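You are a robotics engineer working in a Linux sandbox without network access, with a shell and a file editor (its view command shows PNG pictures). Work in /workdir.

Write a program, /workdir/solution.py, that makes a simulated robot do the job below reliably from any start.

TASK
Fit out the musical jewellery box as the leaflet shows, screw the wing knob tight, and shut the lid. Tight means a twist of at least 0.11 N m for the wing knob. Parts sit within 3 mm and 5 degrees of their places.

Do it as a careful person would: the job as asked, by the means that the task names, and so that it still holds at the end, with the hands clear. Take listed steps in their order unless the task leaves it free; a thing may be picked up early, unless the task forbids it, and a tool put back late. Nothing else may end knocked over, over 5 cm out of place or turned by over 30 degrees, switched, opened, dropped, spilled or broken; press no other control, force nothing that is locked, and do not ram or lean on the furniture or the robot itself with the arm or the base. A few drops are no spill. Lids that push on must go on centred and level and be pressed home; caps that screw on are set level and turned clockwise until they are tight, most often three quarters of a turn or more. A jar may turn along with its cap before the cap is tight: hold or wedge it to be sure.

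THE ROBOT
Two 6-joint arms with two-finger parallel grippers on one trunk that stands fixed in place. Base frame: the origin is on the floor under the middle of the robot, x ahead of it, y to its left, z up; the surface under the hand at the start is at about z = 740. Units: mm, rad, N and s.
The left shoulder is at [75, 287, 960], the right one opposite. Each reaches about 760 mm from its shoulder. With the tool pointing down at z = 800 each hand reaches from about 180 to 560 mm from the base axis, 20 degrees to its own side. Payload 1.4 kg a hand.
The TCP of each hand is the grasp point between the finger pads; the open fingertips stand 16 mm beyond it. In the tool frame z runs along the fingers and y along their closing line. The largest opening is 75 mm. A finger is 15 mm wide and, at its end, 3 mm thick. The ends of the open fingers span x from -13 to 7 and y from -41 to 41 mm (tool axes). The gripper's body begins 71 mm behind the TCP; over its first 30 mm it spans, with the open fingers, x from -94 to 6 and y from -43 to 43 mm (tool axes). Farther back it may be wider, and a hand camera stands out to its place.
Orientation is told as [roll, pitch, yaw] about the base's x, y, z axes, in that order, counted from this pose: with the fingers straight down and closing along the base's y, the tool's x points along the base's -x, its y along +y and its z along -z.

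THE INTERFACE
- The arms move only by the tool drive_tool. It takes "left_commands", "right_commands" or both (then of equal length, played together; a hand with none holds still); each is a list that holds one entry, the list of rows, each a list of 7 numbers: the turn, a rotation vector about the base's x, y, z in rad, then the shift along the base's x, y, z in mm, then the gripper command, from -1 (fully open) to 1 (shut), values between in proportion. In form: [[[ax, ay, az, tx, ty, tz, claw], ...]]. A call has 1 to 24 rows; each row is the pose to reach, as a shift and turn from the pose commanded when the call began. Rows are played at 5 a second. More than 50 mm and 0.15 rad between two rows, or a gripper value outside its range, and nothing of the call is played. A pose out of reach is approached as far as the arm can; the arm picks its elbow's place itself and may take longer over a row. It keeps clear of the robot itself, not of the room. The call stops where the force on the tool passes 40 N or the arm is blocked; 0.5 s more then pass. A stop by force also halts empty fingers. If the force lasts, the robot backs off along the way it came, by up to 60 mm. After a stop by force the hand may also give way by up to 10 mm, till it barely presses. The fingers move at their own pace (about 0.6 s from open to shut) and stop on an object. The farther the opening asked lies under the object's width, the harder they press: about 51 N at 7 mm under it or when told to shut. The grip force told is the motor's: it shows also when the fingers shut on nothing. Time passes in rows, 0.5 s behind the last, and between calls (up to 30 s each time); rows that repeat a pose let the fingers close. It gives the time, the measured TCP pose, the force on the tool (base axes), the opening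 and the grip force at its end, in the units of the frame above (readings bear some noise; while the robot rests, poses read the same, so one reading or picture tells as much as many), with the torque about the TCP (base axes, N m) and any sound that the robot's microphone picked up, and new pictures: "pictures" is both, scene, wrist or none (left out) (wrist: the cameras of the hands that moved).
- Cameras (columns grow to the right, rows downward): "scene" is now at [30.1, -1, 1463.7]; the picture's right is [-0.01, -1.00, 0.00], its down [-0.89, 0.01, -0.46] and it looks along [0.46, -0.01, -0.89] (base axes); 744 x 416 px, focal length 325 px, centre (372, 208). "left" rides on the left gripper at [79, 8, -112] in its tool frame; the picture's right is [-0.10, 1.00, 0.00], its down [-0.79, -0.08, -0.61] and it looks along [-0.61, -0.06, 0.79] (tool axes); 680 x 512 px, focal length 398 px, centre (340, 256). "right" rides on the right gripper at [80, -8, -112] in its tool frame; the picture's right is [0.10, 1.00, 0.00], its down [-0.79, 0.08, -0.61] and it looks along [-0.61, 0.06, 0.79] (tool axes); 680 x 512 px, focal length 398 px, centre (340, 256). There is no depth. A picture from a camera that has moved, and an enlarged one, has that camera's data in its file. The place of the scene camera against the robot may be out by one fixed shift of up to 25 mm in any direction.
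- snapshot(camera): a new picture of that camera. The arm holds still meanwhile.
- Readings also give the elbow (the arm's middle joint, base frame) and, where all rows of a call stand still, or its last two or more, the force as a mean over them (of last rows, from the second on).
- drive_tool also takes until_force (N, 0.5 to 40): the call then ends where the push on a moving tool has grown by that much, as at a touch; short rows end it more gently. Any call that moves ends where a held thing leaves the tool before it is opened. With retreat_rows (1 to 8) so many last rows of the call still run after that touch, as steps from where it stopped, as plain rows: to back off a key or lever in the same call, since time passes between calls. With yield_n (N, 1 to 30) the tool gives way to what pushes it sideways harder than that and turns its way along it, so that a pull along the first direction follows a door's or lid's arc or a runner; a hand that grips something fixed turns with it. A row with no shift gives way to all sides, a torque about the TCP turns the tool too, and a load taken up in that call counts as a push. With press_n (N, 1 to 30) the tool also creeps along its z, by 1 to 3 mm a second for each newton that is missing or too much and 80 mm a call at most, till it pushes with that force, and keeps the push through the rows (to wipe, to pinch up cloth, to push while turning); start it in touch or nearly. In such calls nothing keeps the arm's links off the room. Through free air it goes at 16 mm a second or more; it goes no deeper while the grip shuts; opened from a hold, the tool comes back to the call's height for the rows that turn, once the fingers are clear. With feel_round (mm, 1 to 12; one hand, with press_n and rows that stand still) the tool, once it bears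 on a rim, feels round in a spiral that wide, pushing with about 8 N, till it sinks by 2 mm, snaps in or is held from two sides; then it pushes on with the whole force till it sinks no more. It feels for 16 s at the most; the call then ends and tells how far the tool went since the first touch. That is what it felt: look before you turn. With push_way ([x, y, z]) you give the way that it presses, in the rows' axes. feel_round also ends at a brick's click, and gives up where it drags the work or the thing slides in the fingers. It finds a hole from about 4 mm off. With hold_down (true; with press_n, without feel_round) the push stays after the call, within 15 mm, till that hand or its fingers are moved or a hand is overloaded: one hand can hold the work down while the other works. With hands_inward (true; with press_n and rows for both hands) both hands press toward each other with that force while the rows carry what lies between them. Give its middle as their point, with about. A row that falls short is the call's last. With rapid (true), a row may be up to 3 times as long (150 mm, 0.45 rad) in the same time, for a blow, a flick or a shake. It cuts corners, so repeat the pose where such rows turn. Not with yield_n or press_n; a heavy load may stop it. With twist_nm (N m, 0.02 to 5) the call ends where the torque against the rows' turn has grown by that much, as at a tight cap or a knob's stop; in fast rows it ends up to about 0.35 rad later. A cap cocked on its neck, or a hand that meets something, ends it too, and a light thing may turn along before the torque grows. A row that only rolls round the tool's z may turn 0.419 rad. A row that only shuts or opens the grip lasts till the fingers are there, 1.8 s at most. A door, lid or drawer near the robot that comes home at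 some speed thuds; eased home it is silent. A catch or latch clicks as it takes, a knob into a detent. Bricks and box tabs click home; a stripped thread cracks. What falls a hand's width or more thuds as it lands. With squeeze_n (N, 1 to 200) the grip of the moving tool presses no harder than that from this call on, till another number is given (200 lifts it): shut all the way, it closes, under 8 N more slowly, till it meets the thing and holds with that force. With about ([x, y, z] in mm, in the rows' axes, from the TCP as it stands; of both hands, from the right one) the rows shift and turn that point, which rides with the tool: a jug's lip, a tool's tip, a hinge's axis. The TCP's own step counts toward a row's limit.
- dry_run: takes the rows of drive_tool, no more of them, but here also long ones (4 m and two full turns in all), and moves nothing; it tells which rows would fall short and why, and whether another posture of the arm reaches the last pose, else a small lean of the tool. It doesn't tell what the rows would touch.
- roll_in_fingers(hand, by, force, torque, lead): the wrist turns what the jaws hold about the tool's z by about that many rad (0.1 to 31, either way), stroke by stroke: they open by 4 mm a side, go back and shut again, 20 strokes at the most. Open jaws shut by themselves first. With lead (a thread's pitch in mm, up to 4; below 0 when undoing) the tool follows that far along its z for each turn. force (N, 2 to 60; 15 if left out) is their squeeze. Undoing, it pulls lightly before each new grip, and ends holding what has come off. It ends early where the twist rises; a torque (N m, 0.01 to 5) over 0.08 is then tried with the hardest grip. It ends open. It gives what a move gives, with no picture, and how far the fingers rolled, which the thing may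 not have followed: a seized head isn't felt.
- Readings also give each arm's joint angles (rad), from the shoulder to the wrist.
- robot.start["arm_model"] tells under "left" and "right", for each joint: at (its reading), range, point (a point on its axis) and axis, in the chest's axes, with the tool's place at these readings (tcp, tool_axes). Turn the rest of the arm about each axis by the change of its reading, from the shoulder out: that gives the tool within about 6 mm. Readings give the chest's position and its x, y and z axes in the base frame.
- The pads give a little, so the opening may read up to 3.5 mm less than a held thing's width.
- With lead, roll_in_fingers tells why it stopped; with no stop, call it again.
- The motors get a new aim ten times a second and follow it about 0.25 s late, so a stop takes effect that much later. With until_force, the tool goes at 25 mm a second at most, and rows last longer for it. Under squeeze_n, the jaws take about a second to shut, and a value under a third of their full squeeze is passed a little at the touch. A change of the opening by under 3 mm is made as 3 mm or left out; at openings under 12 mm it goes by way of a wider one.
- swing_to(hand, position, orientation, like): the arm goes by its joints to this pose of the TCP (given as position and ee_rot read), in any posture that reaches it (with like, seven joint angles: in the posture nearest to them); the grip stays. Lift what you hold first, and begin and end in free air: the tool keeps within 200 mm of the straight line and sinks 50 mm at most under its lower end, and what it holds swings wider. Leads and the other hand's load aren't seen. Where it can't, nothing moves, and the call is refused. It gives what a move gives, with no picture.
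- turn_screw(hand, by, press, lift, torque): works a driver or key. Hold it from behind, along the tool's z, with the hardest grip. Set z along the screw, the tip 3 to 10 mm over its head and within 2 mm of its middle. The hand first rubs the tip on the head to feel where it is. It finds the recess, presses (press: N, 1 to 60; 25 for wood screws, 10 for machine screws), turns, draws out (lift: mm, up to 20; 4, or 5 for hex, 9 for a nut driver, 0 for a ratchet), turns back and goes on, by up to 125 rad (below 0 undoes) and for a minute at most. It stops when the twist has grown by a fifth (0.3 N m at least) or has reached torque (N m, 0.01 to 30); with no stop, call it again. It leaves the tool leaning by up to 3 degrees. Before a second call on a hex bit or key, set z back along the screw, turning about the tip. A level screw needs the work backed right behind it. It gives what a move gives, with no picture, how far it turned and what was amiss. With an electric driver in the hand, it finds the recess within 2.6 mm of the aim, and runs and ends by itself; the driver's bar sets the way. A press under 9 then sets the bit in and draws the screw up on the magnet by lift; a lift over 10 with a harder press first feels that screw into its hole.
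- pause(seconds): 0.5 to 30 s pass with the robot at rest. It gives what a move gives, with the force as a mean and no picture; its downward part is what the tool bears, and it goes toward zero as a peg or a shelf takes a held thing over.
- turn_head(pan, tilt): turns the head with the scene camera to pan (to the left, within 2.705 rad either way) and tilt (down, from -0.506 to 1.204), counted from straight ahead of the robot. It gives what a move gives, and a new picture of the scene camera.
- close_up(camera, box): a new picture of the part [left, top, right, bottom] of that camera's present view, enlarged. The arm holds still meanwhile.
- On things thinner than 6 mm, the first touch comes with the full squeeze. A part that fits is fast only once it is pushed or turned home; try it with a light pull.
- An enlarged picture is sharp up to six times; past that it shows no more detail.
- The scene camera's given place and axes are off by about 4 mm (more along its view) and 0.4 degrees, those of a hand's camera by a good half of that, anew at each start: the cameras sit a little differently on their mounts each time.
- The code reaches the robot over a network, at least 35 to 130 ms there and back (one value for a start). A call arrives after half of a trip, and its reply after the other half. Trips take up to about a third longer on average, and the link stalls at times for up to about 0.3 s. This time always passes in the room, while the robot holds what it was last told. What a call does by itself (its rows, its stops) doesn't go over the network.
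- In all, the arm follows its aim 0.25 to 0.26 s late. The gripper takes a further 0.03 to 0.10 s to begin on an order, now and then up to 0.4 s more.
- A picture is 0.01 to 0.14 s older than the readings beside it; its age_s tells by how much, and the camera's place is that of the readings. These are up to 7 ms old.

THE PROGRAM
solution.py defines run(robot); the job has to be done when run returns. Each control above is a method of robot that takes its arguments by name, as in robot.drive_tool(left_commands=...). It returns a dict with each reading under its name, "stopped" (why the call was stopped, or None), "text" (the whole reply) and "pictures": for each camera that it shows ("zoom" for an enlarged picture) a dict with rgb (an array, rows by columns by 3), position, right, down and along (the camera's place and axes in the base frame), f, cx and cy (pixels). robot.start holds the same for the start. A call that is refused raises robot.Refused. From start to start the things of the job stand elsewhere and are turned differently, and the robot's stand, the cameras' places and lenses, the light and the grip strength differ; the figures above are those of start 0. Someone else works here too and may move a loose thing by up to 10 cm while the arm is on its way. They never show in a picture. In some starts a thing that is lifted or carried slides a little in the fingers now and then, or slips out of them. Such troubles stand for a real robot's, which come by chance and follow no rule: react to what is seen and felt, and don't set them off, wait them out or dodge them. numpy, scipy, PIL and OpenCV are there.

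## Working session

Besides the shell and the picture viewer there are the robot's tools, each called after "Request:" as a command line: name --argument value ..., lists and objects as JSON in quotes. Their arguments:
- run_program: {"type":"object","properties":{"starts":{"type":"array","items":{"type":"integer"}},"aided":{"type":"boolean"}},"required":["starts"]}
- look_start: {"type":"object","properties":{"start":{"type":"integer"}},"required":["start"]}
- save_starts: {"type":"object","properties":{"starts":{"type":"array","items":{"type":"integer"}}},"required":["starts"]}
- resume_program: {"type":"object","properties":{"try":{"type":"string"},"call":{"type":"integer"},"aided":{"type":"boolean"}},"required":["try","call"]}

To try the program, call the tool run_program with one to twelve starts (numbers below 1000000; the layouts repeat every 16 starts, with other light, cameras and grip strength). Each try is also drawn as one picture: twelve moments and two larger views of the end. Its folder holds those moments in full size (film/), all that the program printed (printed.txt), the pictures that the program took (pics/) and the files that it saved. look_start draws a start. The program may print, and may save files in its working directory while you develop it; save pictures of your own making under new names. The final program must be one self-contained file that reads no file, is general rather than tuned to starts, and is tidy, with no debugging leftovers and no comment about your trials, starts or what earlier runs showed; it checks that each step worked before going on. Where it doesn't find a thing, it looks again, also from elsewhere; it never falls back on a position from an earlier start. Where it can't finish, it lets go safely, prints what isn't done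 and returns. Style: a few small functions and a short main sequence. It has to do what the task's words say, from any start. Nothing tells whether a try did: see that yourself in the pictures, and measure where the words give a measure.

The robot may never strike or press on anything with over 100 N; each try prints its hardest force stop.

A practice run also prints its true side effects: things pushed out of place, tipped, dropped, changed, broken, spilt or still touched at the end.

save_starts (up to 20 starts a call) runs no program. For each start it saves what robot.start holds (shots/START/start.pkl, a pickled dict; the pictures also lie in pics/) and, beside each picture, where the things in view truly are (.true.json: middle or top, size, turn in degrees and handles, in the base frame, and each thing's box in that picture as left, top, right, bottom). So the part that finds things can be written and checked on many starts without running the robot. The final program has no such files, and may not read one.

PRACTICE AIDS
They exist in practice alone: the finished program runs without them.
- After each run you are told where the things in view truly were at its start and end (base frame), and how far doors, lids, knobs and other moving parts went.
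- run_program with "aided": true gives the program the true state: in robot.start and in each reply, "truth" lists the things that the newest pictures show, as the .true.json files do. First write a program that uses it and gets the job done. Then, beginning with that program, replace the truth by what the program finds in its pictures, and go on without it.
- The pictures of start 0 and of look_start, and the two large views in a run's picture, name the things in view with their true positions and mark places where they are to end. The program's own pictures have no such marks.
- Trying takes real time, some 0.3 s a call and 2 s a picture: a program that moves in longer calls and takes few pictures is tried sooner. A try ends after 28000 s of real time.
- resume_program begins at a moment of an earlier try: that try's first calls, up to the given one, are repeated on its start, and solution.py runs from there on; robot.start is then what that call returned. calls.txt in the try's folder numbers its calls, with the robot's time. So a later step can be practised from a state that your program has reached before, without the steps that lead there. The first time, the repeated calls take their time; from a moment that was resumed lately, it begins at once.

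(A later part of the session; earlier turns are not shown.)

```bash
cd /workdir && cat src/c_fit.py src/d_models.py
```

```text
# ---------------------------------------------------------------- fitting shapes to pictures

class View:
    """A picture and the pose of its camera."""

    def __init__(self, picture):
        self.rgb, self.f = picture['rgb'], picture['f']
        self.centre = np.array([picture['cx'], picture['cy']]) - 0.5
        self.size = np.array(self.rgb.shape[1::-1])
        self.pose = move(*picture['position'])
        self.pose[:3, :3] = Rotation.from_matrix(np.c_[picture['right'], picture['down'], picture['along']]).as_matrix()
        self.tone = cv2.GaussianBlur(np.log(self.rgb.astype(np.float32) + 20), (0, 0), 0.7)
        self.blockers, self.mask = [], np.ones(self.rgb.shape[:2], bool)

    @property
    def eye(self):
        return self.pose[:3, 3]

    def project(self, points):
        p = apply(inv(self.pose), points)
        return self.centre + self.f * p[..., :2] / np.maximum(p[..., 2:], 1)

    def on_level(self, pixels, z):
        rays = np.c_[(np.reshape(pixels, (-1, 2)) - self.centre) / self.f, np.ones(np.size(pixels) // 2)]
        rays = rays @ self.pose[:3, :3].T
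        return self.eye + rays * (z - self.eye[2]) / rays[:, 2:]

    def shows(self, points, border=4):
        uv = self.project(points)
        seen = ((uv > border) & (uv < self.size - 1 - border)).all(1) & ((points - self.eye) @ self.pose[:3, 2] > 20)
        seen[seen] = self.mask[tuple(uv[seen].astype(int).T[::-1])]
        for shape, T, margin in self.blockers:
            seen[seen] = ~shape.hides(apply(inv(T), self.eye), apply(inv(T), points[seen]), margin)
        return seen

    def silhouette(self, shape, T):
        covered = np.zeros(self.mask.shape, np.uint8)
        for solid in shape.solids:
            cv2.fillConvexPoly(covered, cv2.convexHull(self.project(apply(T, solid)).astype(np.int32)), 1)
        return covered > 0

    def sample(self, uv):
        uv = uv.astype(np.float32)
        return cv2.remap(self.tone, uv[..., 0], uv[..., 1], cv2.INTER_LINEAR, borderMode=cv2.BORDER_REPLICATE)


def contrast(step):
    """How much two neighbouring tones differ; a change of hue counts more than one of brightness."""
    grey = step.mean(-1, keepdims=True)
    return np.sqrt(grey[..., 0] ** 2 + 3 * ((step - grey) ** 2).sum(-1))


def outline(view, shape, T):
    """The edge points of a posed shape that the view shows: numbers, places, pixels and unit normals."""
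    index = shape.edges(apply(inv(T), view.eye))
    index = index[view.shows(apply(T, shape.points[index]))]
    points = apply(T, shape.points[index])
    uv = view.project(points)
    tangent = view.project(points + 0.1 * shape.along[index] @ T[:3, :3].T) - uv
    normal = tangent[:, ::-1] * (1, -1) / (np.linalg.norm(tangent, axis=1, keepdims=True) + 1e-9)
    return index, points, uv, normal


def rarity(normal):
    """Weights, of mean one, that give the few edges in an odd direction their say."""
    sector = np.round(np.arctan2(normal[:, 1], normal[:, 0]) * 8 / np.pi).astype(int) % 8
    counts = np.bincount(sector, minlength=8)
    weight = (counts + np.roll(counts, 1) + np.roll(counts, -1) + 0.03 * len(normal))[sector] ** -0.7
    return sector, weight / weight.mean()


def edge_profiles(view, uv, normal, reach):
    """Edge strength, from 0 to 1, at whole pixels along each normal."""
    offsets = np.arange(-reach - 2, reach + 3)
    line = uv[:, None] + offsets[:, None] * normal[:, None]
    side = (normal[:, ::-1] * (1, -1))[:, None]
    tones = [view.sample(line + k * side) for k in (-1.5, 0, 1.5)]
    mean = sum(tones) / 3
    across = contrast(mean[:, 2:] - mean[:, :-2]) / 2
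    along = contrast(tones[2] - tones[0])[:, 1:-1] / 3
    strength = np.maximum(across - 0.8 * along - 0.006, 0)
    return strength / (strength + 0.03), across


def match_edges(view, uv, normal, reach):
    """For each point, the offset along its normal to the likeliest edge, and how sure that edge is."""
    strength, across = edge_profiles(view, uv, normal, reach)
    peak = (across[:, 1:-1] >= across[:, 2:]) & (across[:, 1:-1] > across[:, :-2])
    offsets = np.arange(-reach, reach + 1)
    merit = peak * strength[:, 1:-1] * np.exp(-0.5 * (offsets / (0.7 * reach)) ** 2)
    best, rows = merit.argmax(1), np.arange(len(uv))
    a, b, c = (across[rows, best + k] for k in range(3))
    fine = np.clip(0.5 * (a - c) / (a - 2 * b + c - 1e-9), -0.5, 0.5)
    return offsets[best] + fine, (peak * strength[:, 1:-1])[rows, best]


def refine(views, shape, T, spread, reaches=(10, 6, 4, 3, 2), prior=None):
    """Draws a posed shape onto the edges in the views; spread is the prior's doubt in mm and rad.

    Gives the pose, the share of its outline that is borne out, and the pose's information matrix."""
    prior = T if prior is None else prior
    belief = np.diag(1 / np.asarray(spread, float) ** 2)
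    support, information = 0.0, belief
    for reach in reaches:
        rows, offsets, sure = [], [], []
        for view in views:
            _, points, uv, normal = outline(view, shape, T)
            if len(uv):
                offset, weight = match_edges(view, uv, normal, reach)
                local = apply(inv(view.pose), points)
                slope = np.c_[normal, -(normal * local[:, :2]).sum(1) / local[:, 2]] * view.f / local[:, 2:]
                slope = slope @ view.pose[:3, :3].T
                rows.append(np.c_[slope, np.cross(points - T[:3, 3], slope)])
                offsets.append(offset)
                sure.append(weight * rarity(normal)[1])
        if sum(map(len, rows)) < 10:
            return T, 0.0, belief
        rows, offsets, sure = np.vstack(rows), np.concatenate(offsets), np.concatenate(sure)
        d, back = np.zeros(6), between(T, prior)
        for scale in reach * np.array([0.7, 0.45, 0.3, 0.22]):
            weight = sure / (1 + ((offsets - rows @ d) / scale) ** 2) ** 2 / max(1.0, 2 * scale) ** 2
            information = belief + rows.T @ (rows * weight[:, None])
            d = np.linalg.solve(information, rows.T @ (weight * offsets) + belief @ back)
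        support = float(np.mean(sure * np.exp(-0.5 * (offsets - rows @ d) ** 2)))
        T = nudge(T, d)
    return T, support, information


def slide_onto(view, shape, T, reach, turns=(0.0,), grain=1.2, keep=3):
    """The best few poses among those that are T slid across the view and turned about the vertical."""
    poses = [nudge(T, np.array([0, 0, 0, 0, 0, angle])) for angle in turns]
    drawn = [(M, *outline(view, shape, M)[1:]) for M in poses]
    drawn = [item for item in drawn if len(item[1]) > 10]
    if not drawn:
        return []
    scale = view.f / np.mean([apply(inv(view.pose), points)[:, 2].mean() for _, points, _, _ in drawn])
    cell = max(1.0, grain * scale)
    n = int(np.ceil(reach * scale / cell))
    spanned = np.vstack([uv for _, _, uv, _ in drawn])
    corner = spanned.min(0) - (n + 2) * cell
    grid = corner + cell * np.moveaxis(np.indices((np.ptp(spanned, axis=0) / cell).astype(int) + 2 * n + 6), 0, -1)
    grid = grid.transpose(1, 0, 2).astype(np.float32)
    tone = cv2.remap(cv2.GaussianBlur(view.tone, (0, 0), 0.45 * cell), grid, None, cv2.INTER_LINEAR)
    seen = ndimage.minimum_filter(cv2.remap(view.mask.astype(np.uint8), grid, None, cv2.INTER_NEAREST), 5) > 0
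    gy, gx = np.gradient(tone, axis=(0, 1))
    slopes = np.array([contrast(gx * np.cos(a) + gy * np.sin(a)) for a in np.arange(8) * np.pi / 8])
    maps = np.maximum(slopes - np.roll(slopes, 4, 0) - 0.006, 0)
    maps = np.where(seen, maps / (maps + 0.04), 0.2).astype(np.float32)
    windows = np.lib.stride_tricks.sliding_window_view(maps, (2 * n + 1, 2 * n + 1), (1, 2))
    found = []
    for M, _, uv, normal in drawn:
        thin = 1 + len(uv) // 300
        col, row = (np.round((uv[::thin] - corner) / cell).astype(int) - n).T
        sector, weight = rarity(normal[::thin])
        score = np.average(windows[sector, row, col], axis=0, weights=weight)
        for r, c in np.argwhere((score == ndimage.maximum_filter(score, 5)) & (score > 0.75 * score.max())):
            found.append((score[r, c], move(*view.pose[:3, :2] @ (c - n, r - n) * cell / scale) @ M))
    return [M for _, M in sorted(found, key=lambda item: -item[0])[:keep]]


def locate(view, shape, T, spread, reach, variants=((0,) * 6,)):
    """The best fit of a shape within reach mm of T, or of T nudged by one of the variants, and its support."""
    def best(guesses):
        rough = sorted((refine([view], shape, M, spread, (9, 6, 4), T) for M in guesses), key=lambda fit: -fit[1])
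        return max((refine([view], shape, M, spread, (4, 3, 2, 2), T) for M, _, _ in rough[:3]), key=lambda fit: fit[1])

    grain = max(0.8, shape.radius / 60)
    starts = [nudge(T, np.array(d)) for d in variants]
    fit = best([T] + [M for start in starts for M in slide_onto(view, shape, start, reach, grain=grain, keep=2)])
    for _ in range(3):
        rival = best(neighbours(view, shape, fit[0], fit[2])) if fit[1] else fit
        if rival[1] < fit[1] + 0.01:
            break
        fit = rival
    return fit[:2]


def neighbours(view, shape, T, information):
    """Poses that put the outline some pixels away, since a fit may have caught on an edge next to the right one."""
    _, points, uv, normal = outline(view, shape, T)
    units = np.array([1, 1, 1, *[1 / shape.radius] * 3])
    for way in np.linalg.eigh(information * units * units[:, None])[1].T * units:
        moved = view.project(apply(nudge(T, way) @ inv(T), points)) - uv
        size = min(1 / (np.sqrt(np.mean((moved * normal).sum(1) ** 2)) + 1e-6), 0.012 * shape.radius + 0.2)
        yield from (nudge(T, pixels * size * way) for pixels in (-12, -5, 5, 12))


# ---------------------------------------------------------------- the gripper and the kit

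TIP = 15.7
FINGER = ((TIP, -5.9, 6.2, 2.68), (-14.1, -27.6, 8.5, 6.1), (-51.3, -51.3, 8.5, 21.5), (-69, -64, 8.5, 21.6))
RAIL = block(-94, 4, -58, 58, -80, -66)


def fingers(gap, sections=FINGER):
    """Both fingers in the tool frame, from their sections: z, least x, greatest x and thickness."""
    rings = [[(x, gap / 2 + y, z) for x, y in ((a, 0), (b, 0), (b, thick), (a, 0.8 * thick))]
             for z, a, b, thick in sections]
    return [np.array(p + q) * (1, side, 1) for side in (1, -1) for p, q in zip(rings, rings[1:])]


@cache
def gripper(gap):
    """The fingers, and with some room to spare the rail, the wrist and the camera."""
    return Shape(fingers(gap) + [block(-96, 11, -gap / 2 - 26, gap / 2 + 26, -80, -66), block(-98, 10, -58, 58, -108, -76),
                                 lathe([(42, -108), (62, -140), (62, -240)], -44, 0, 10),
                                 block(0, 108, -25, 25, -142, -106)], step=8)


HINGE = move(0, 67.45, 34)
BOX = Shape([block(-105, 105, -60, 60, 0, 6)]
            + [block(-112, 112, 60 * s, 67 * s, 0, 34) for s in BOTH]
            + [block(105 * s, 112 * s, -60, 60, 0, 34) for s in BOTH]
            + [block(a, b, 57 * s, 60 * s, 6, 31) for s in BOTH for a, b in ((-102, -38.2), (-31.8, 31.8), (38.2, 102))]
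            + [block(102 * s, 105 * s, 3.2 * t, 60 * t, 6, 31) for s in BOTH for t in BOTH]
            + [lathe([(2.3, 6), (2.3, 13.3), (1.5, 17.3)], 21 * s, 37.5, 12) for s in BOTH]
            + [lathe([(1.8, 71.3 * s - 10), (1.8, 71.3 * s + 10)], 35, 67, 12)[:, ::-1] for s in BOTH], step=3)
LID = Shape([block(-112, 112, a, b, 0, 33) for a, b in ((-134.45, -127.55), (-7.3, -0.45))]
            + [block(105 * s, 112 * s, -127.55, -7.3, 0, 33) for s in BOTH]
            + [block(-105, 105, a, b, 29.6, 29.7) for a, b in ((-127.55, -117.6), (-17.5, -7.3))]
            + [block(95.2 * s, 105 * s, -117.6, -17.5, 29.6, 29.7) for s in BOTH], step=4)
OPEN_BOX = joined((BOX, move()), (LID, HINGE @ turn('x', -np.pi)))
SHUT_BOX = joined((BOX, move()), (LID, HINGE))
CONTENTS = Shape([block(-104, 104, -59, 59, 0, 37.5)], 50)
LONG_DIVIDER = Shape([plank([(-102.8, 0), (102.8, 0), (104.6, 1.8), (104.6, 12.5), (-104.6, 12.5), (-104.6, 1.8)]),
                      plank([(31.9, 12.5), (31.9, 23.5), (30.7, 26), (-30.7, 26), (-31.9, 23.5), (-31.9, 12.5)])]
                     + [plank([(38.1, 12.5), (104.6, 12.5), (104.6, 26), (39.3, 26), (38.1, 23.5)]) * (s, 1, 1)
                        for s in BOTH], step=1.5)
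SHORT_DIVIDER = Shape([plank([(-59.5, 13.3), (59.5, 13.3), (59.5, 26), (-59.5, 26)])]
                      + [plank([(3, 0), (57.7, 0), (59.5, 1.8), (59.5, 13.3), (3, 13.3)]) * (s, 1, 1) for s in BOTH],
                      step=1.5)
RACK = Shape([block(-45, 45, -62.5, 62.5, 0, 8)]
             + [block(-45, 45, y + 3.1 * s, y + 9.1 * s, 8, 15) for y in (-45, 0, 45) for s in BOTH], step=3)
MOVEMENT = Shape([slab(56, 44, 2, [(0, 0), (0, 4)], 2), lathe([(13, 4), (13, 22), (12, 23)], 0, 8),
                  lathe([(2.55, 23), (2.55, 34), (1.7, 35)], 0, 8, 12),
                  lathe([(5.55, -16.7), (5.55, 16.7)], 11.7, -14.4, 16)[:, ::-1]]
                 + [disc(3, 21 * s, 8, 4) for s in BOTH]
                 + [block(18.9 * s, 23.1 * s, -20, -9, 4, 22.9) for s in BOTH], step=1.5)
COVER = Shape([slab(62, 52.4, 2.2, [(0, 0), (0, 4.8)], 2), disc(3.4, 0, 8, 4.8)], step=1.5)
KNOB = Shape([lathe([(6, 0), (6, 12), (5, 13)]), disc(2.85, 0, 0, -0.05, 12), block(-8.5, 8.5, -2, 2, 13.1, 22)]
             + [lathe([(7.5, -2.03), (7.5, 2.03)], 8.5 * s, 18.5)[:, [0, 2, 1]] for s in BOTH], step=1)
ROLL = Shape([slab(20.7, 53, 2, [(0, 0), (0, 17.6)], 2), slab(20.7, 53.3, 9.5, [(0, 17.6)] + rounding(6, 31.5, 1), 3)],
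             step=1.5, crease=170)
PILLOW = Shape([slab(62, 49, 8.8, rounding(6.1, 0, -1) + rounding(5.8, 34, 1), 3)], step=2)
PAD = Shape([slab(62, 51.8, 1, [(0, 0), (0, 29.2)], 2)]
            + [disc(1.95, 14.2 * i, 13.2 * j, 29.6, 8) for i in (-1.5, -0.5, 0.5, 1.5) for j in (-1, 0, 1)], step=2)
REST = Shape([slab(130, 60, 1.5, [(0, 0), (0, 5)], 1)], step=3)
LEAFLET = Shape([np.array([(x, y + k, z) for x in (-210, 210) for y, z in ((0, 0), (130, 265)) for k in (0, 4)], float)],
                step=5)
STAND = Shape([block(-200, 146, -385, 385, 885, 915)] + [lathe([(50, 915), (50, 1020)], 60, 300 * s, 12) for s in BOTH],
              step=15)
```

```bash
cd /workdir && cat src/e_arm.py src/e_kit.py src/f_hand.py
```

```text
# ---------------------------------------------------------------- the arms

SIDE = {'left': -1, 'right': 1}
LOW = np.array([-2.58, -1.53, 0.42, -1.535, 0.035, -2.059])
HIGH = np.array([3.01, 2.05, 3.05, 1.535, 3.106, 2.059])
SLACK = np.array([0.0065, 0.018, 0.019, 0.015, 0.013, 0.014])  # rad by which friction holds a joint back
STIFFNESS = np.array([80e3, 80e3, 80e3, 10e3, 10e3, 10e3])  # N mm to the rad
WRIST_TO_TCP = move(44, 0, 166.25)


def links(side, q):
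    """The frames of the elbow, the forearm's end, the wrist and the tool."""
    s = SIDE[side]
    elbow = move(60, -300 * s, 960) @ turn('z', s * q[0]) @ move(20) @ turn('y', q[1]) @ move(z=264) @ turn('y', q[2])
    forearm = elbow @ move(-60, 0, 245)
    wrist = forearm @ turn('y', q[3]) @ move(z=74) @ turn('x', s * (q[4] - np.pi / 2)) @ turn('z', s * q[5])
    return elbow, forearm, wrist, wrist @ WRIST_TO_TCP


def forward(side, q):
    return links(side, q)[-1]


def wrist_angles(side, swing, T):
    """The pitch of the whole arm and the last two joint angles that give the tool the orientation of T."""
    s, B = SIDE[side], turn('z', -swing) @ T
    return (np.arctan2(B[0, 2], B[2, 2]) % (2 * np.pi), np.pi / 2 - s * np.arcsin(np.clip(B[1, 2], -1, 1)),
            s * np.arctan2(B[1, 0], B[1, 1]))


def joints(side, T):
    """The joint angles for a tool pose; out of reach, the elbow comes out below its range."""
    s, forearm = SIDE[side], np.hypot(60, 245)
    wrist = (T @ inv(WRIST_TO_TCP))[:3, 3] - (60, -300 * s, 960)
    swing = np.arctan2(wrist[1], wrist[0])
    pitch, lean, roll = wrist_angles(side, swing, T)
    out, up = np.hypot(*wrist[:2]) - 20 - 74 * np.sin(pitch), wrist[2] - 74 * np.cos(pitch)
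    c = (out ** 2 + up ** 2 - 264 ** 2 - forearm ** 2) / (2 * 264 * forearm)
    bend = np.arccos(np.clip(c, -1, 1))
    shoulder = np.arctan2(out, up) - np.arctan2(forearm * np.sin(bend), 264 + forearm * np.cos(bend))
    elbow = bend + np.arctan2(60, 245)
    return np.array([s * swing, shoulder, elbow - max(c - 1, 0), pitch - shoulder - elbow, lean, roll])


def leeway(q):
    """How far the joints are from their limits; an arm that is nearly stretched counts as at its limit."""
    return float(min((q - LOW).min(), (HIGH - q).min(), (q[2] - 0.55) / 2))


def strain(side, q, force):
    """By how much the joints have to be aimed past q for the tool to push with this force."""
    levers = np.array([forward(side, q + d)[:3, 3] - forward(side, q - d)[:3, 3] for d in 1e-4 * np.eye(6)]) / 2e-4
    return levers @ force / STIFFNESS


# ---------------------------------------------------------------- the job

def pinch(x, y, z, across, width, approach=move()):
    """Fingertips that come down to a point of a thing and close across its x or y on that width."""
    return move(x, y, z) @ approach @ turn('z', np.pi / 2 * (across == 'x')) @ DOWN, width


@dataclass(frozen=True, eq=False)
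class Kind:
    """How a sort of thing looks and how it is handled."""
    name: str
    shape: Shape
    colour: str = ''
    patch: float = 0  # the width of its patch of that colour
    share: float = 0  # of its silhouette that has the colour, at least
    merit: float = 0.47  # of a fit that is believed, at least
    pinches: tuple = ()
    squeeze: float = 50
    entry: float = 26  # the height over its seat at which it first meets the box
    drop: float = 0  # the greatest height over its seat at which it may be let go
    twist: float = 0  # the turn that makes it fast on its seat
    twofold: bool = False  # whether it looks the same after half a turn
    rests: tuple = (move(),)  # the ways in which it lies at the start
    stands: bool = True  # whether it can be set down upright on the table


@dataclass(eq=False)
class Thing:
    kind: Kind
    pose: np.ndarray = None  # None while it isn't known
    holder: 'Thing' = None  # the rack or the box that it is in
    slot: np.ndarray = None  # its pose on the holder
    fallen: bool = False


SOFT = 5  # the squeeze for things that give
JEWEL_BOX = Kind('box', OPEN_BOX, 'walnut', 200, 0.3, 0.42)
LEAFLET_KIND = Kind('leaflet', LEAFLET)
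DIVIDER_RACK = Kind('rack', RACK, 'wood', 110, 0.35)
PARTS_REST = Kind('rest', REST, 'wood', 60, 0.2, twofold=True)
LONG = Kind('long divider', LONG_DIVIDER, 'wood', 40, 0.4, 0.55, (pinch(0, 0, 12, 'y', 5.1),), twofold=True, stands=False)
SHORT = Kind('short divider', SHORT_DIVIDER, 'wood', 40, 0.4, 0.55, tuple(pinch(27 * s, 0, 12, 'y', 5.1) for s in BOTH),
             twofold=True, stands=False)
WORKS = Kind('movement', MOVEMENT, 'brass', 35, 0.12, 0.47, (pinch(0, 8, 14, 'x', 26),))
PLATE = Kind('cover', COVER, 'brass', 50, 0.4, 0.55, (pinch(0, 0, 1, 'x', 62),), 25, 12, 6, rests=(move(z=14), move()))
WING_KNOB = Kind('wing knob', KNOB, 'steel', 25, 0.1, 0.43,
                 (pinch(0, 0, 14, 'y', 4), pinch(0, -5, 5, 'x', 12, turn('x', -108 * DEG))), 30, 2, twist=80 * DEG,
                 twofold=True, rests=(move(z=9.9) @ turn('x', 108 * DEG), move()))
RING_ROLL = Kind('ring roll', ROLL, 'burgundy', 30, 0.4, 0.56, (pinch(0, 0, 19, 'y', 53), pinch(0, 0, 12, 'x', 20.7)),
                 SOFT, drop=17, twofold=True)
CUSHION = Kind('pillow', PILLOW, 'cream', 50, 0.25, 0.6, (pinch(0, 0, 19, 'y', 49), pinch(0, 0, 19, 'x', 62)),
               SOFT, drop=16, twofold=True)
EARRING_PAD = Kind('earring pad', PAD, 'black', 55, 0.5, 0.5, (pinch(0, 0, 19, 'y', 51.8), pinch(0, 0, 19, 'x', 62)),
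                   SOFT, drop=16, twofold=True)

FLOOR = 6.2
SEATS = [(LONG, move(z=FLOOR)), *((SHORT, flat(35 * s, 0, np.pi / 2, FLOOR)) for s in BOTH), (WORKS, move(0, 29.5, FLOOR)),
         (PLATE, move(0, 29.5, 29.2)), (WING_KNOB, move(0, 37.5, 40)),
         *((RING_ROLL, move(x, -29.7, FLOOR)) for x in (-91, -48.6, -69.8)), (EARRING_PAD, move(69.8, -29.7, FLOOR)),
         *((CUSHION, move(69.8 * s, 29.7, FLOOR)) for s in (-1, 1))]


def laden(thing, things):
    """The shape of a thing together with what is in it."""
    riders = [(t.kind.shape, t.slot) for t in things if t.holder is thing]
    return joined((thing.kind.shape, move()), *riders) if riders else thing.kind.shape


def kit():
    """The things on the table, the box first."""
    rack = Thing(DIVIDER_RACK)
    return [Thing(JEWEL_BOX), Thing(LEAFLET_KIND), rack,
            *(Thing(kind, holder=rack, slot=move(0, y, 8.05)) for kind, y in ((LONG, 45), (SHORT, 0), (SHORT, -45))),
            *map(Thing, (PARTS_REST, PLATE, WORKS, CUSHION, CUSHION, EARRING_PAD, *[RING_ROLL] * 3, WING_KNOB))]


class Trouble(Exception):
    """A step went wrong, and things may no longer be where they were."""


class OutOfReach(Trouble):
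    """No hand can work at the box where it stands."""


class Link:
    """The robot, with its latest readings."""

    def __init__(self, robot):
        self.robot, self.state = robot, robot.start

    def call(self, name, **arguments):
        try:
            reply = getattr(self.robot, name)(**arguments)
        except self.robot.Refused as refusal:
            raise Trouble(f'{name} was refused: {refusal}')
        if 'left_position' in reply:
            self.state = reply
        return reply

    def drive(self, moves, **options):
        """One call that takes each of these hands through its list of commanded poses."""
        rows = {f'{hand.side}_commands': [[[*np.roll(between(hand.aim, T), 3).tolist(), hand.claw] for T in poses]]
                for hand, poses in moves.items()}
        reply = self.call('drive_tool', **rows, **options)
        fault = reply['stopped'] or next((reply[key] for key in reply if 'out of reach' in key), None)
        for hand, poses in moves.items():
            hand.aim, hand.in_step = (hand.read, False) if fault else (poses[-1], hand.in_step)
        if fault:
            raise Trouble(f'a move was cut short: {fault}')

    def play(self, moves):
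        """Takes each of these hands through its list of joint aims, all in step."""
        rows = [[hand.aim for hand in moves]]
        for aims in zip(*moves.values()):
            steps = [(last, between(last, forward(hand.side, np.clip(q, LOW + 0.005, HIGH - 0.005))))
                     for hand, last, q in zip(moves, rows[-1], aims)]
            n = int(max(max(norm(d[:3]) / 48, norm(d[3:]) / 0.145) for _, d in steps)) + 1
            rows += [[nudge(last, d * (k + 1) / n) for last, d in steps] for k in range(n)]
        for part in np.array_split(rows[1:], (len(rows) + 22) // 24):
            self.drive(dict(zip(moves, part.swapaxes(0, 1))))


class Hand:
    """One arm with its camera.

    The joints stick and give, so they are aimed past their goals. The tool lies off its readings; what
    the camera shows of that is kept as an offset of the wrist's joints and a shift."""

    def __init__(self, link, side):
        self.link, self.side = link, side
        self.aim, self.in_step, self.claw, self.learnt = self.read, True, -1.0, False
        self.offset, self.shift = np.zeros(6), np.zeros(3)
        self.mount = inv(self.read) @ View(link.state['pictures'][side]).pose
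        self.load = self.held = self.form = None  # the thing in the fingers, its pose in the tool frame and its shape
        self.width = 0.0

    def reading(self, name):
        return self.link.state[f'{self.side}_{name}']

    @property
    def read(self):
        T = move(*self.reading('position'))
        T[:3, :3] = Rotation.from_euler('xyz', self.reading('ee_rot')).as_matrix()
        return T @ DOWN

    @property
    def q(self):
        return joints(self.side, self.read)

    @property
    def gap(self):
        return self.reading('finger_gap')

    @property
    def pose(self):
        return self.place(self.q)

    def place(self, q):
        return move(*self.shift) @ forward(self.side, q + self.offset)

    def solve(self, T):
        return joints(self.side, move(*-self.shift) @ T) - self.offset

    def correct(self, T):
        """Takes note that the tool truly is at T."""
        q = self.q
        self.offset[3:] = np.array(wrist_angles(self.side, SIDE[self.side] * q[0], T)) - q[3:] - (q[1] + q[2], 0, 0)
        self.shift += T[:3, 3] - self.pose[:3, 3]

    def resync(self):
        """After a move that was cut short, agrees with the robot again on the commanded pose; needs free air."""
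        if not self.in_step:
            self.aim = self.read
            self.link.call('swing_to', hand=self.side, position=self.reading('position'), orientation=self.reading('ee_rot'))
            self.in_step = True

    def lead(self, path, force=(0, 0, 0)):
        """The aims for a path of joint angles: ahead by what friction holds back, and strained to push with force."""
        path = np.array(path)
        ahead = path[np.minimum(np.arange(len(path)) + 2, len(path) - 1)] - np.vstack([self.q, path[:-1]])
        aims = path + 0.85 * SLACK * np.clip(ahead / 0.002, -1, 1) + [strain(self.side, q, force) for q in path]
        return [*aims, aims[-1]]

    def follow(self, path, press=0.0):
        self.link.play({self: self.lead(path, (0, 0, -press))})

    def glide(self, T, step=10.0, press=0.0):
        """Goes to T along a straight line, at most step mm a row."""
        start = self.pose
        d = between(start, T)
        n = int(max(norm(d[:3]) / step, norm(d[3:]) / (0.005 * step))) + 1
        self.follow([self.solve(nudge(start, d * (k + 1) / n)) for k in range(n)], press)

    def settle(self, T, within=0.8, tries=5):
        """Creeps up on T until the tool is about that many mm from it."""
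        goal = self.solve(T)
        for _ in range(tries):
            if norm(between(self.pose, T) * (1, 1, 0.6, 50, 50, 70)) < within:
                break
            q = self.q
            error, tension = goal - q, joints(self.side, self.aim) - q
            way = np.sign(error) * (np.abs(error) > within * np.array([1, 1, 1, 1.5, 2, 4]) * 1e-3)
            push = np.where(way * tension > 0.4 * SLACK, way * tension + 0.05 * SLACK, 0.5 * SLACK)
            self.link.play({self: [q + way * push + np.where(way, 0.7 * error, 0.5 * tension)]})

    def grip(self, gap, squeeze=200):
        """Sets the fingers and waits till they have come to rest."""
        self.claw = float(np.clip(1 - gap / 37.5, -1, 1))
        for _ in range(7):
            before = self.gap
            self.link.drive({self: [self.aim]}, squeeze_n=squeeze)
            if abs(self.gap - gap) < 1.5 or abs(self.gap - before) < 0.4 and self.reading('finger_force') > 0.3 * min(squeeze, 20):
                break

    def slacken(self):
        """Takes the strain off the joints."""
        self.link.play({self: [self.q]})

    def look(self):
        """A view from the camera, posed in the tool frame, with the fingers masked."""
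        view = View(self.link.call('snapshot', camera=self.side)['pictures'][self.side])
        view.pose = self.mount
        view.mask = ~ndimage.maximum_filter(view.silhouette(Shape(fingers(self.gap + 3.5) + [RAIL], 50), np.eye(4)), 9)
        return view

    def seize(self, thing, hold):
        self.slacken()
        self.grip(0, thing.kind.squeeze)
        note('seize', self.gap, hold.width)
        shape, soft = thing.kind.shape, thing.kind.squeeze == SOFT
        if not hold.width * (0.6 if soft else 0.92) - 2.5 < self.gap < hold.width + 4:
            raise Trouble(f'the fingers missed the {thing.kind.name}')
        squash = np.eye(3) - soft * (1 - self.gap / hold.width) * np.diag(hold.grasp[:3, 1].round() ** 2)
        self.load, self.held, self.width = thing, inv(hold.grasp), hold.width
        self.form = Shape([solid @ squash for solid in shape.solids], shape.step, shape.crease)

    def check_load(self, view, variants=((0,) * 6,)):
        """Sees how the load sits in the fingers."""
        T, support = locate(view, self.form, self.held, (2.5, 0.5, 1.5, 0.012, 0.04, 0.02), 6, variants)
        note('held', support, between(self.held, T))
        if support < 0.25:
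            raise Trouble(f'the {self.load.kind.name} has slipped')
        self.held = T

    def calibrate(self, views):
        """Finds how the camera sits on its mount from views of the open fingers."""
        shape, spread = Shape(fingers(75, FINGER[:3]), 1.5, 170), (3, 3, 3, 0.01, 0.01, 0.01)
        for view in views:
            view.pose, view.mask = self.mount, np.ones_like(view.mask)
            view.blockers = [(Shape([block(-70, 20, -70, 70, -60, -46)], 50), np.eye(4), 0)]
        guesses = [np.eye(4)] + [T for view in views for T in slide_onto(view, shape, np.eye(4), 6, grain=0.6, keep=2)]
        fits = [refine(views, shape, T, spread, (8, 6, 4, 3, 2, 2), np.eye(4)) for T in guesses]
        self.mount = inv(max(fits, key=lambda fit: fit[1])[0]) @ self.mount
```

```bash
cd /workdir && cat src/g_find.py src/h_plan.py src/i_bench.py
```

```text
# ---------------------------------------------------------------- finding things on the table

AREA = (130, 870, -700, 500)  # the part of the table that is searched: least and greatest x and y
SCALE = 1.25  # pixels to the mm in a plan


def plan_of(views, rise=0.0):
    """Joins views from one spot into a picture that looks straight down; unseen pixels are masked."""
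    x0, x1, y0, y1 = AREA
    eye, size = views[0].eye + (0, 0, rise), (int((y1 - y0) * SCALE), int((x1 - x0) * SCALE))
    picture = dict(rgb=np.zeros((*size[::-1], 3), np.uint8), f=SCALE * (eye[2] - TABLE), position=eye,
                   cx=SCALE * (y1 - eye[1]), cy=SCALE * (x1 - eye[0]),
                   right=(0, -1, 0), down=(-1, 0, 0), along=(0, 0, -1))
    ground = View(picture).on_level(np.mgrid[:size[0], :size[1]].T, TABLE)
    seen = np.zeros(len(ground), bool)
    for view in views:
        uv = view.project(ground - (0, 0, rise)).astype(np.float32)
        new = view.shows(ground - (0, 0, rise), 0) & ~seen
        warped = cv2.remap(view.rgb, uv.reshape(*size[::-1], 2), None, cv2.INTER_CUBIC)
        picture['rgb'].reshape(-1, 3)[new] = warped.reshape(-1, 3)[new]
        seen |= new
    plan = View(picture)
    plan.mask = seen.reshape(size[::-1])
    return plan


def hues(plan):
    """Masks of the pixels that have each colour of the kit, judged against the grey of the table around them."""
    light = plan.tone.mean(-1)
    slope = np.hypot(*np.gradient(cv2.GaussianBlur(light, (0, 0), 0.7)))
    detail = slope > max(0.02, 4.5 * np.median(slope[plan.mask]))
    plain = plan.mask & ~ndimage.maximum_filter(detail, 9) & (np.ptp(plan.tone, axis=2) < 0.3) & (light > 4.2)
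    usual = np.median(plan.tone[plain], axis=0)
    plain &= abs(light - usual.mean()) < 0.35
    weight = cv2.blur(plain.astype(np.float32), (251, 251))[..., None] + 0.05
    d = plan.tone - usual - cv2.blur((plan.tone - usual) * plain[..., None], (251, 251)) / weight
    light, red, yellow = d.mean(-1), d[..., 0] - d[..., 1], d[..., 1] - d[..., 2]
    found = dict(burgundy=(red > 0.45) & (yellow < 0.1), walnut=(red > 0.25) & (light < -0.25) & (yellow < 0.7),
                 cream=(light > 0.1) & (red < 0.13) & (yellow > 0.04) & (yellow < 0.3),
                 black=(light < -0.6) & (abs(red) < 0.2) & (abs(yellow) < 0.3),
                 brass=(yellow > np.clip(2 * red, 0.28, 0.65)) | ((light > 0.35) & (red > 0.06) & (yellow > 0.14)),
                 wood=(abs(light) < 0.6) & (red > 0.1) & (red < 0.35) & (yellow > 0.18) & (yellow < 0.6),
                 bare=plain, steel=detail & ndimage.minimum_filter((abs(red) < 0.12) & (abs(yellow) < 0.15), 9))
    return {name: mask & plan.mask for name, mask in found.items()}


def seeds(mask, width, share, count):
    """The middles of the patches, about that many mm wide, that hold at least that share of the mask."""
    size = int(width * SCALE / 3)
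    dense = cv2.resize(mask.astype(np.float32), None, fx=1 / 3, fy=1 / 3, interpolation=cv2.INTER_AREA)
    dense = cv2.GaussianBlur(dense, (0, 0), size / 3)
    peaks = np.argwhere((dense == ndimage.maximum_filter(dense, size)) & (dense > 0.6 * share))
    return [3 * p[::-1] + 1 for p in sorted(peaks, key=lambda p: -dense[tuple(p)])[:count]]


def sightings(plan, colour, kind, shape, rests, doubt=2.0):
    """The poses in which the plan shows this shape, best first, each with its merit; doubt is that of the height."""
    found = []
    for rest in rests:
        corners = apply(rest, shape.corners)
        middle = (corners.min(0) + corners.max(0)) / 2
        lying = move(*-middle[:2]) @ rest
        centred = Shape([apply(lying, s) for s in shape.solids], max(1.0, shape.radius / 25), shape.crease)
        grain = max(0.9, centred.radius / 28)
        turns = np.arange(0, 180 if kind.twofold and rest[2, 2] > 0.9 else 360, 2.2 * grain / centred.radius / DEG) * DEG
        reaches = (round(2.5 * grain + 2), round(1.5 * grain + 2), round(grain + 2), 3, 2)
        for pixel in seeds(colour, kind.patch, kind.share, int(3 + 300 / kind.patch)):
            x, y, _ = plan.on_level(pixel, TABLE + middle[2])[0]
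            fits = [refine([plan], centred, T, (8, 8, doubt, 0.01, 0.01, 0.1), reaches)[:2]
                    for T in slide_onto(plan, centred, flat(x, y, 0), 0.6 * max(centred.radius, kind.patch), turns,
                                        grain, 5)]
            for T, support in sorted(fits, key=lambda fit: -fit[1])[:1]:
                shown = len(outline(plan, centred, T)[0]) / len(centred.edges(apply(inv(T), plan.eye)))
                inside = plan.silhouette(centred, T) & plan.mask
                if shown > 0.35 and colour[inside].mean() > kind.share:
                    found.append((support * shown ** 0.2, flat(*T[:2, 3], heading(T), T[2, 3]) @ lying))
    return sorted(found, key=lambda item: -item[0])


def leaflet_behind(plan, box):
    """The pose of the leaflet's foot, which stands across the table beyond the box."""
    foot, x = Shape([LEAFLET.corners * (1, 0.3, 0.3)], step=5), apply(box, OPEN_BOX.corners)[:, 0].max()
    guesses = slide_onto(plan, foot, flat(x + 50, box[1, 3], 0), 150, np.arange(-105, -74, 2.5) * DEG, 4, 20)
    fits = [refine([plan], foot, T, (8, 8, 1, 0.003, 0.003, 0.1))[:2] for T in guesses if T[0, 3] > x - 10]
    return max(fits, key=lambda fit: fit[1], default=[flat(x + 20, box[1, 3], -np.pi / 2)])[0]


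def scene_views(link):
    """Enlarged views from the head that tile the table."""
    whole = View(link.call('turn_head', pan=0, tilt=1.0)['pictures']['scene'])
    uv = whole.project(np.array([(x, y, TABLE) for x in (AREA[0] + 40, AREA[1]) for y in AREA[2:]]))
    low, high = np.maximum(uv.min(0), 0), np.minimum(uv.max(0), whole.size)
    counts = np.ceil((high - low) / (whole.size * whole.f / 1200 - 2)).astype(int)
    cell = ((high - low) / counts / whole.size).max() * whole.size + 2
    corners = product(*(np.linspace(a, b, n) for a, b, n in zip(low, high - cell, counts)))
    return [View(link.call('close_up', camera='scene', box=[*corner, *(corner + cell)])['pictures']['zoom'])
            for corner in corners]


def scene_plan(views, rise):
    """The plan of the table from the head's views, raised by that much, without the robot's dark stand."""
    plan = plan_of(views, rise)
    dark = (plan.tone[:, int(150 * SCALE):int(850 * SCALE)].mean(-1) < 4.3).mean(1) > 0.8
    dark[:int((AREA[1] - 270) * SCALE)] = False
    if dark.any():
        plan.mask[dark.argmax() - 3:, :int((AREA[3] + 510) * SCALE)] = False
    return plan


def ways_to_lie(shape):
    """The poses of a shape on each face of its convex hull that it can come to rest on."""
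    hull, rests = ConvexHull(shape.corners), []
    faces, numbers = np.unique(hull.equations.round(3), axis=0, return_inverse=True)
    a, b, c = shape.corners[hull.simplices].swapaxes(0, 1)
    areas = np.bincount(numbers, np.linalg.norm(np.cross(b - a, c - a), axis=1))
    for face in faces[areas > 0.3 * areas.max()]:
        rests.append(move(z=-face[3]))
        rests[-1][:3, :3] = Rotation.align_vectors([0, 0, -1], face[:3])[0].as_matrix()
    return rests


def find(plan, things):
    """Gives a pose to each thing without one that the plan shows; holders come before what lies on them."""
    colours, taken = hues(plan), np.zeros(plan.mask.shape, bool)
    for thing in sorted(things, key=lambda thing: thing.pose is None):
        kind = thing.kind
        if thing.pose is None and thing.holder and thing.holder.pose is not None:
            thing.pose = thing.holder.pose @ thing.slot
        if thing.pose is None and kind is LEAFLET_KIND and things[0].pose is not None:
            thing.pose = leaflet_behind(plan, things[0].pose)
        if thing.pose is None and not thing.holder and kind.colour:
            shape = laden(thing, things)
            rests = [*kind.rests, *(ways_to_lie(shape) if thing.fallen else [])]
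            for merit, T in sightings(plan, colours[kind.colour] & ~taken, kind, shape, rests)[:1]:
                thing.pose = T if merit > kind.merit else None
        if thing.pose is not None and kind is not PARTS_REST:
            taken |= ndimage.maximum_filter(plan.silhouette(kind.shape, thing.pose), 5 if kind.colour == 'wood' else 11)
    return colours['bare'] | taken


def known_ground(plan, known, things):
    """Points of the table, among the things on it, with nothing unknown around them."""
    room = ndimage.distance_transform_edt(ndimage.binary_closing(known, iterations=8)) / SCALE
    points = np.array(list(product(range(260, 520, 20), range(-460, 420, 20))), float)
    hull = ConvexHull(np.vstack([apply(thing.pose, thing.kind.shape.corners)[:, :2] for thing in things])).equations
    col, row = plan.project(np.c_[points, np.full(len(points), TABLE)]).astype(int).T
    return points[(room[row, col] > 45) & ((points @ hull[:, :2].T + hull[:, 2]).max(1) < -15)]


# ---------------------------------------------------------------- planning

LIFT = 70.0  # how high things are raised to be carried


def tilt(T):
    """The angle between the tool and straight down."""
    return np.arccos(np.clip(-T[2, 2], -1, 1))


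def bearing(hand, T):
    """The direction in which T lies from the hand's shoulder."""
    return np.arctan2(T[1, 3] + 300 * SIDE[hand.side], T[0, 3] - 60)


def clearance(T, gap, obstacles):
    """About how near the gripper at T comes to the obstacles, up to 12 mm; none if it meets the table."""
    hand = gripper(round(gap))
    least = 12 if apply(T, hand.corners)[:, 2].min() > TABLE + 0.5 else 0
    for shape, pose in obstacles:
        M = inv(pose) @ T
        if np.hypot(*apply(M, hand.corners)[:, :2].T).min() < shape.radius + 70:
            least = min(least, shape.distance(apply(M, hand.points)), hand.distance(apply(inv(M), shape.points)))
    return least


def effort(hand, T, heights=(0, LIFT)):
    """How awkward it is for the hand to work at these heights over T; infinite where it can't."""
    room = min(leeway(hand.solve(raised(T, height))) for height in heights)
    return (0.1 / room) ** 2 + (tilt(T) / 0.6) ** 2 if room > 0.05 else np.inf


def apart(hand, T, other, M):
    """Whether the two arms keep clear of each other with their tools at these poses."""
    chains = [np.array([frame[:3, 3] for frame in links(h.side, h.solve(pose))]) for h, pose in ((hand, T), (other, M))]
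    a, b = (np.linspace(chain[:-1], chain[1:], 6).reshape(-1, 3) for chain in chains)
    return np.linalg.norm(a[:, None] - b, axis=2).min() > 125 and clearance(T, 30, [(gripper(75), M)]) > 11


def route(hand, T, obstacles):
    """A path of joint angles to T that keeps up and, by bowing in, clear of the obstacles."""
    corners = gripper(round(hand.gap)).corners
    if hand.load:
        corners = np.vstack([corners, apply(hand.held, hand.load.kind.shape.corners)])
    start, goal = hand.q, hand.solve(T)
    floor = min(TABLE + LIFT + 10, *(apply(M, corners)[:, 2].min() for M in (hand.pose, T)))
    n = int(max(np.abs(goal - start) / (0.075, 0.07, 0.07, 0.1, 0.1, 0.11))) + 3
    shares = [0.6 * t + 0.4 * t * t * (3 - 2 * t) for t in np.arange(1, n + 1) / n]
    for inward, upward in ((0, 0), (0, 40), (50, 0), (-50, 40), (110, 20), (-100, 90), (170, 60)):
        path = []
        for share in shares:
            q, bow = start + (goal - start) * share, np.sin(np.pi * share)
            M = hand.place(q)
            M = move(*apply(turn('z', SIDE[hand.side] * q[0]), (-inward * bow, 0, upward * bow))) @ M
            path.append(hand.solve(raised(M, max(0, floor - apply(M, corners)[:, 2].min()))))
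        if all(clearance(hand.place(np.clip(q, LOW, HIGH)), hand.gap, obstacles) > min(10, 40 * (1 - share), 40 * share) - 1
               for q, share in zip(path, shares)):
            return path
    raise Trouble(f'there is no free way for the {hand.side} hand')


class Bench:
    """The robot at the table, with what it knows of the things there."""

    def __init__(self, robot):
        self.link, self.things = Link(robot), kit()
        self.hands = [Hand(self.link, side) for side in SIDE]
        self.box, self.home = self.things[0], None  # home: where the box stood before it was drawn nearer
        self.rise, self.ground = None, np.zeros((0, 2))

    def other(self, hand):
        return self.hands[hand is self.hands[0]]

    def holding(self, thing):
        return next((hand for hand in self.hands if hand.load is thing), None)

    def standing(self, *without):
        """The things that stand somewhere known, but for these."""
        return [thing for thing in self.things if thing.pose is not None and thing not in without and not self.holding(thing)]

    def obstacles(self, hand, *without):
        return [(STAND, move(*hand.shift))] + [(thing.kind.shape, thing.pose) for thing in self.standing(*without)]

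    def spots(self, thing, count):
        """Some points of the table, well apart, where there is room for the thing."""
        others, chosen = self.standing(thing), []
        taken = np.vstack([apply(t.pose, t.kind.shape.points[::3])[:, :2] for t in others])
        free = [p for p in self.ground if np.linalg.norm(taken - p, axis=1).min() > thing.kind.shape.radius + 14
                and not any((abs(apply(inv(self.box.pose), (*p, TABLE))[:2] - (0, y)) < (112, 67)).all() for y in (0, 135))]
        for p in sorted(free, key=lambda p: norm((p[0] - 340, (abs(p[1]) - 170) / 2))):
            if len(chosen) < count and all(norm(p - q) > 90 for q in chosen):
                chosen.append(p)
        return chosen

    def place(self, thing, pose):
        """Takes note of where a thing is, and with it what is in it."""
        thing.pose = pose
        for part in self.things:
            if part.holder is thing:
                part.pose = None if pose is None else pose @ part.slot

    def go(self, hand, T):
        other = self.other(hand)
        hand.resync()
        hand.follow(route(hand, T, self.obstacles(hand) + [(gripper(round(other.gap)), other.pose)]))

    def park(self, *hands):
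        for hand in hands:
            s = SIDE[hand.side]
            T = flat(180, -520 * s, -0.9 * s, 980) @ turn('y', -0.45) @ DOWN
            if norm(between(hand.pose, T)[:3]) > 50:
                self.go(hand, T)

    def reach(self, hand, T):
        """Brings the hand over T, with the other one out of its way."""
        self.park(self.other(hand))
        self.go(hand, raised(T, LIFT))

    def survey(self):
        """Finds the things anew from the head, and then the hands' errors."""
        self.park(*self.hands)
        views = scene_views(self.link)
        if self.rise is None:
            plan = scene_plan(views, 0)
            boxes = sightings(plan, hues(plan)['walnut'], JEWEL_BOX, OPEN_BOX, JEWEL_BOX.rests, 20)
            if not boxes:
                raise Trouble('the box is not to be seen')
            self.rise = TABLE - boxes[0][1][2, 3]
        for thing in self.things:
            thing.pose = thing.pose if thing.kind is LEAFLET_KIND else None
        plan = scene_plan(views, self.rise)
        known = find(plan, [thing for thing in self.things if not self.holding(thing)])
        note('survey', [t.kind.name for t in self.things if t.pose is None])
        if self.box.pose is None:
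            raise Trouble('the box is not to be seen')
        self.ground = known_ground(plan, known, self.standing())
        for hand in self.hands:
            if not hand.load:
                self.learn(hand)

    def learn(self, hand):
        """Finds, over the box, how the camera sits and how far the hand lies off its readings."""
        box = self.box.pose
        self.park(self.other(hand))
        hand.grip(75)
        self.go(hand, flat(*box[:2, 3], bearing(hand, box), 900) @ move(-70) @ turn('y', -0.2) @ DOWN)
        if not hand.learnt:
            hand.calibrate([View(self.link.robot.start['pictures'][hand.side]), hand.look()])
        view = hand.look()
        view.pose = hand.pose @ hand.mount
        T, support = locate(view, laden(self.box, self.things), box, (20, 20, 20, 0.06, 0.06, 0.06), 40,
                            [(0, 0, z, 0, 0, yaw) for z in (-12, 12) for yaw in (-0.07, 0, 0.07)])
        note('learn', hand.side, support, between(box, T))
        if support < 0.5:
            self.place(self.box, None)
            raise Trouble('the box is not where it was')
        hand.correct(box @ inv(T) @ hand.pose)
        hand.learnt = True

    def search(self, kind):
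        """Looks round the table with the hands' cameras till a thing of this kind is found."""
        for (x, yaw), hand in product(((250, 1), (250, -1), (430, 1), (430, -1), (450, 0)), self.hands):
            s = SIDE[hand.side]
            if not hand.load and not self.loose(kind):
                self.reach(hand, flat(x, -(300 - 40 * yaw) * s, 1.3 * yaw * s, TABLE + 100) @ DOWN)
                view = hand.look()
                view.pose = hand.pose @ hand.mount
                find(plan_of([view]), [thing for thing in self.things if thing.pose is not None or thing.kind is kind])
                note('search', hand.side, [t.pose[:3, 3].round() for t in self.loose(kind)])

    def loose(self, kind):
        """The things of this kind that are known to stand or be held outside the box."""
        return [thing for thing in self.things
                if thing.kind is kind and thing.holder is not self.box and (thing.pose is not None or self.holding(thing))]

    def fetchable(self, kind):
        """The handiest loose thing of this kind; where none is known, looks for one."""
        if self.box.pose is None or not self.loose(kind):
            self.survey()
            self.search(kind)
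        if not self.loose(kind):
            raise Trouble(f'no {kind.name} is to be seen')
        return min(self.loose(kind), key=lambda thing: 0 if self.holding(thing) else norm((thing.pose - self.box.pose)[:2, 3]))

    def sight(self, hand, thing, reach):
        """Looks at a thing that stands level; mends its place, the hand's height and tilt, and the pose of the load."""
        view = hand.look()
        if hand.load:
            hand.check_load(view)
            view.blockers = [(hand.form, hand.pose @ hand.held, 2)]
        view.pose = hand.pose @ hand.mount
        view.blockers += [(t.kind.shape, t.pose, 1.5) for t in self.standing(thing)
                          if t.kind.colour and norm((t.pose - thing.pose)[:2, 3]) < 130
                          and (t.holder is not thing or thing is self.box)]
        spread = np.array([0, 0, 0.5, 0.003, 0.003, 0]) + reach * np.array([1, 1, 0.15, 0.0005, 0.0005, 0.005])
        shape = thing.kind.shape if thing is self.box else laden(thing, self.things)
        T, support = locate(view, shape, thing.pose, spread, reach)
        note('sight', thing.kind.name, support, between(thing.pose, T))
        if support < 0.35:
            self.place(thing, None)
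            raise Trouble(f'the {thing.kind.name} is not where it was')
        self.place(thing, nudge(thing.pose, between(thing.pose, T) * (1, 1, 0, 0, 0, 1)))
        hand.correct(thing.pose @ inv(T) @ hand.pose)
        return view

    def inspect(self, hand, part, reach=4):
        """The pose in the box in which the hand's camera sees a part, and how well that is borne out."""
        view = self.sight(hand, self.box, 6)
        view.pose = hand.pose @ hand.mount
        view.blockers = [(BOX, self.box.pose, -1)] + [(t.kind.shape, t.pose, 0.5) for t in self.standing(part)
                                                      if t.holder is self.box]
        T, support = locate(view, part.kind.shape, part.pose, (2, 2, 3, 0.03, 0.03, 0.05), reach,
                            [(0, 0, z, 0, 0, 0) for z in (0, 8)])
        note('inspect', part.kind.name, support, between(part.pose, T))
        return inv(self.box.pose) @ T, support
```

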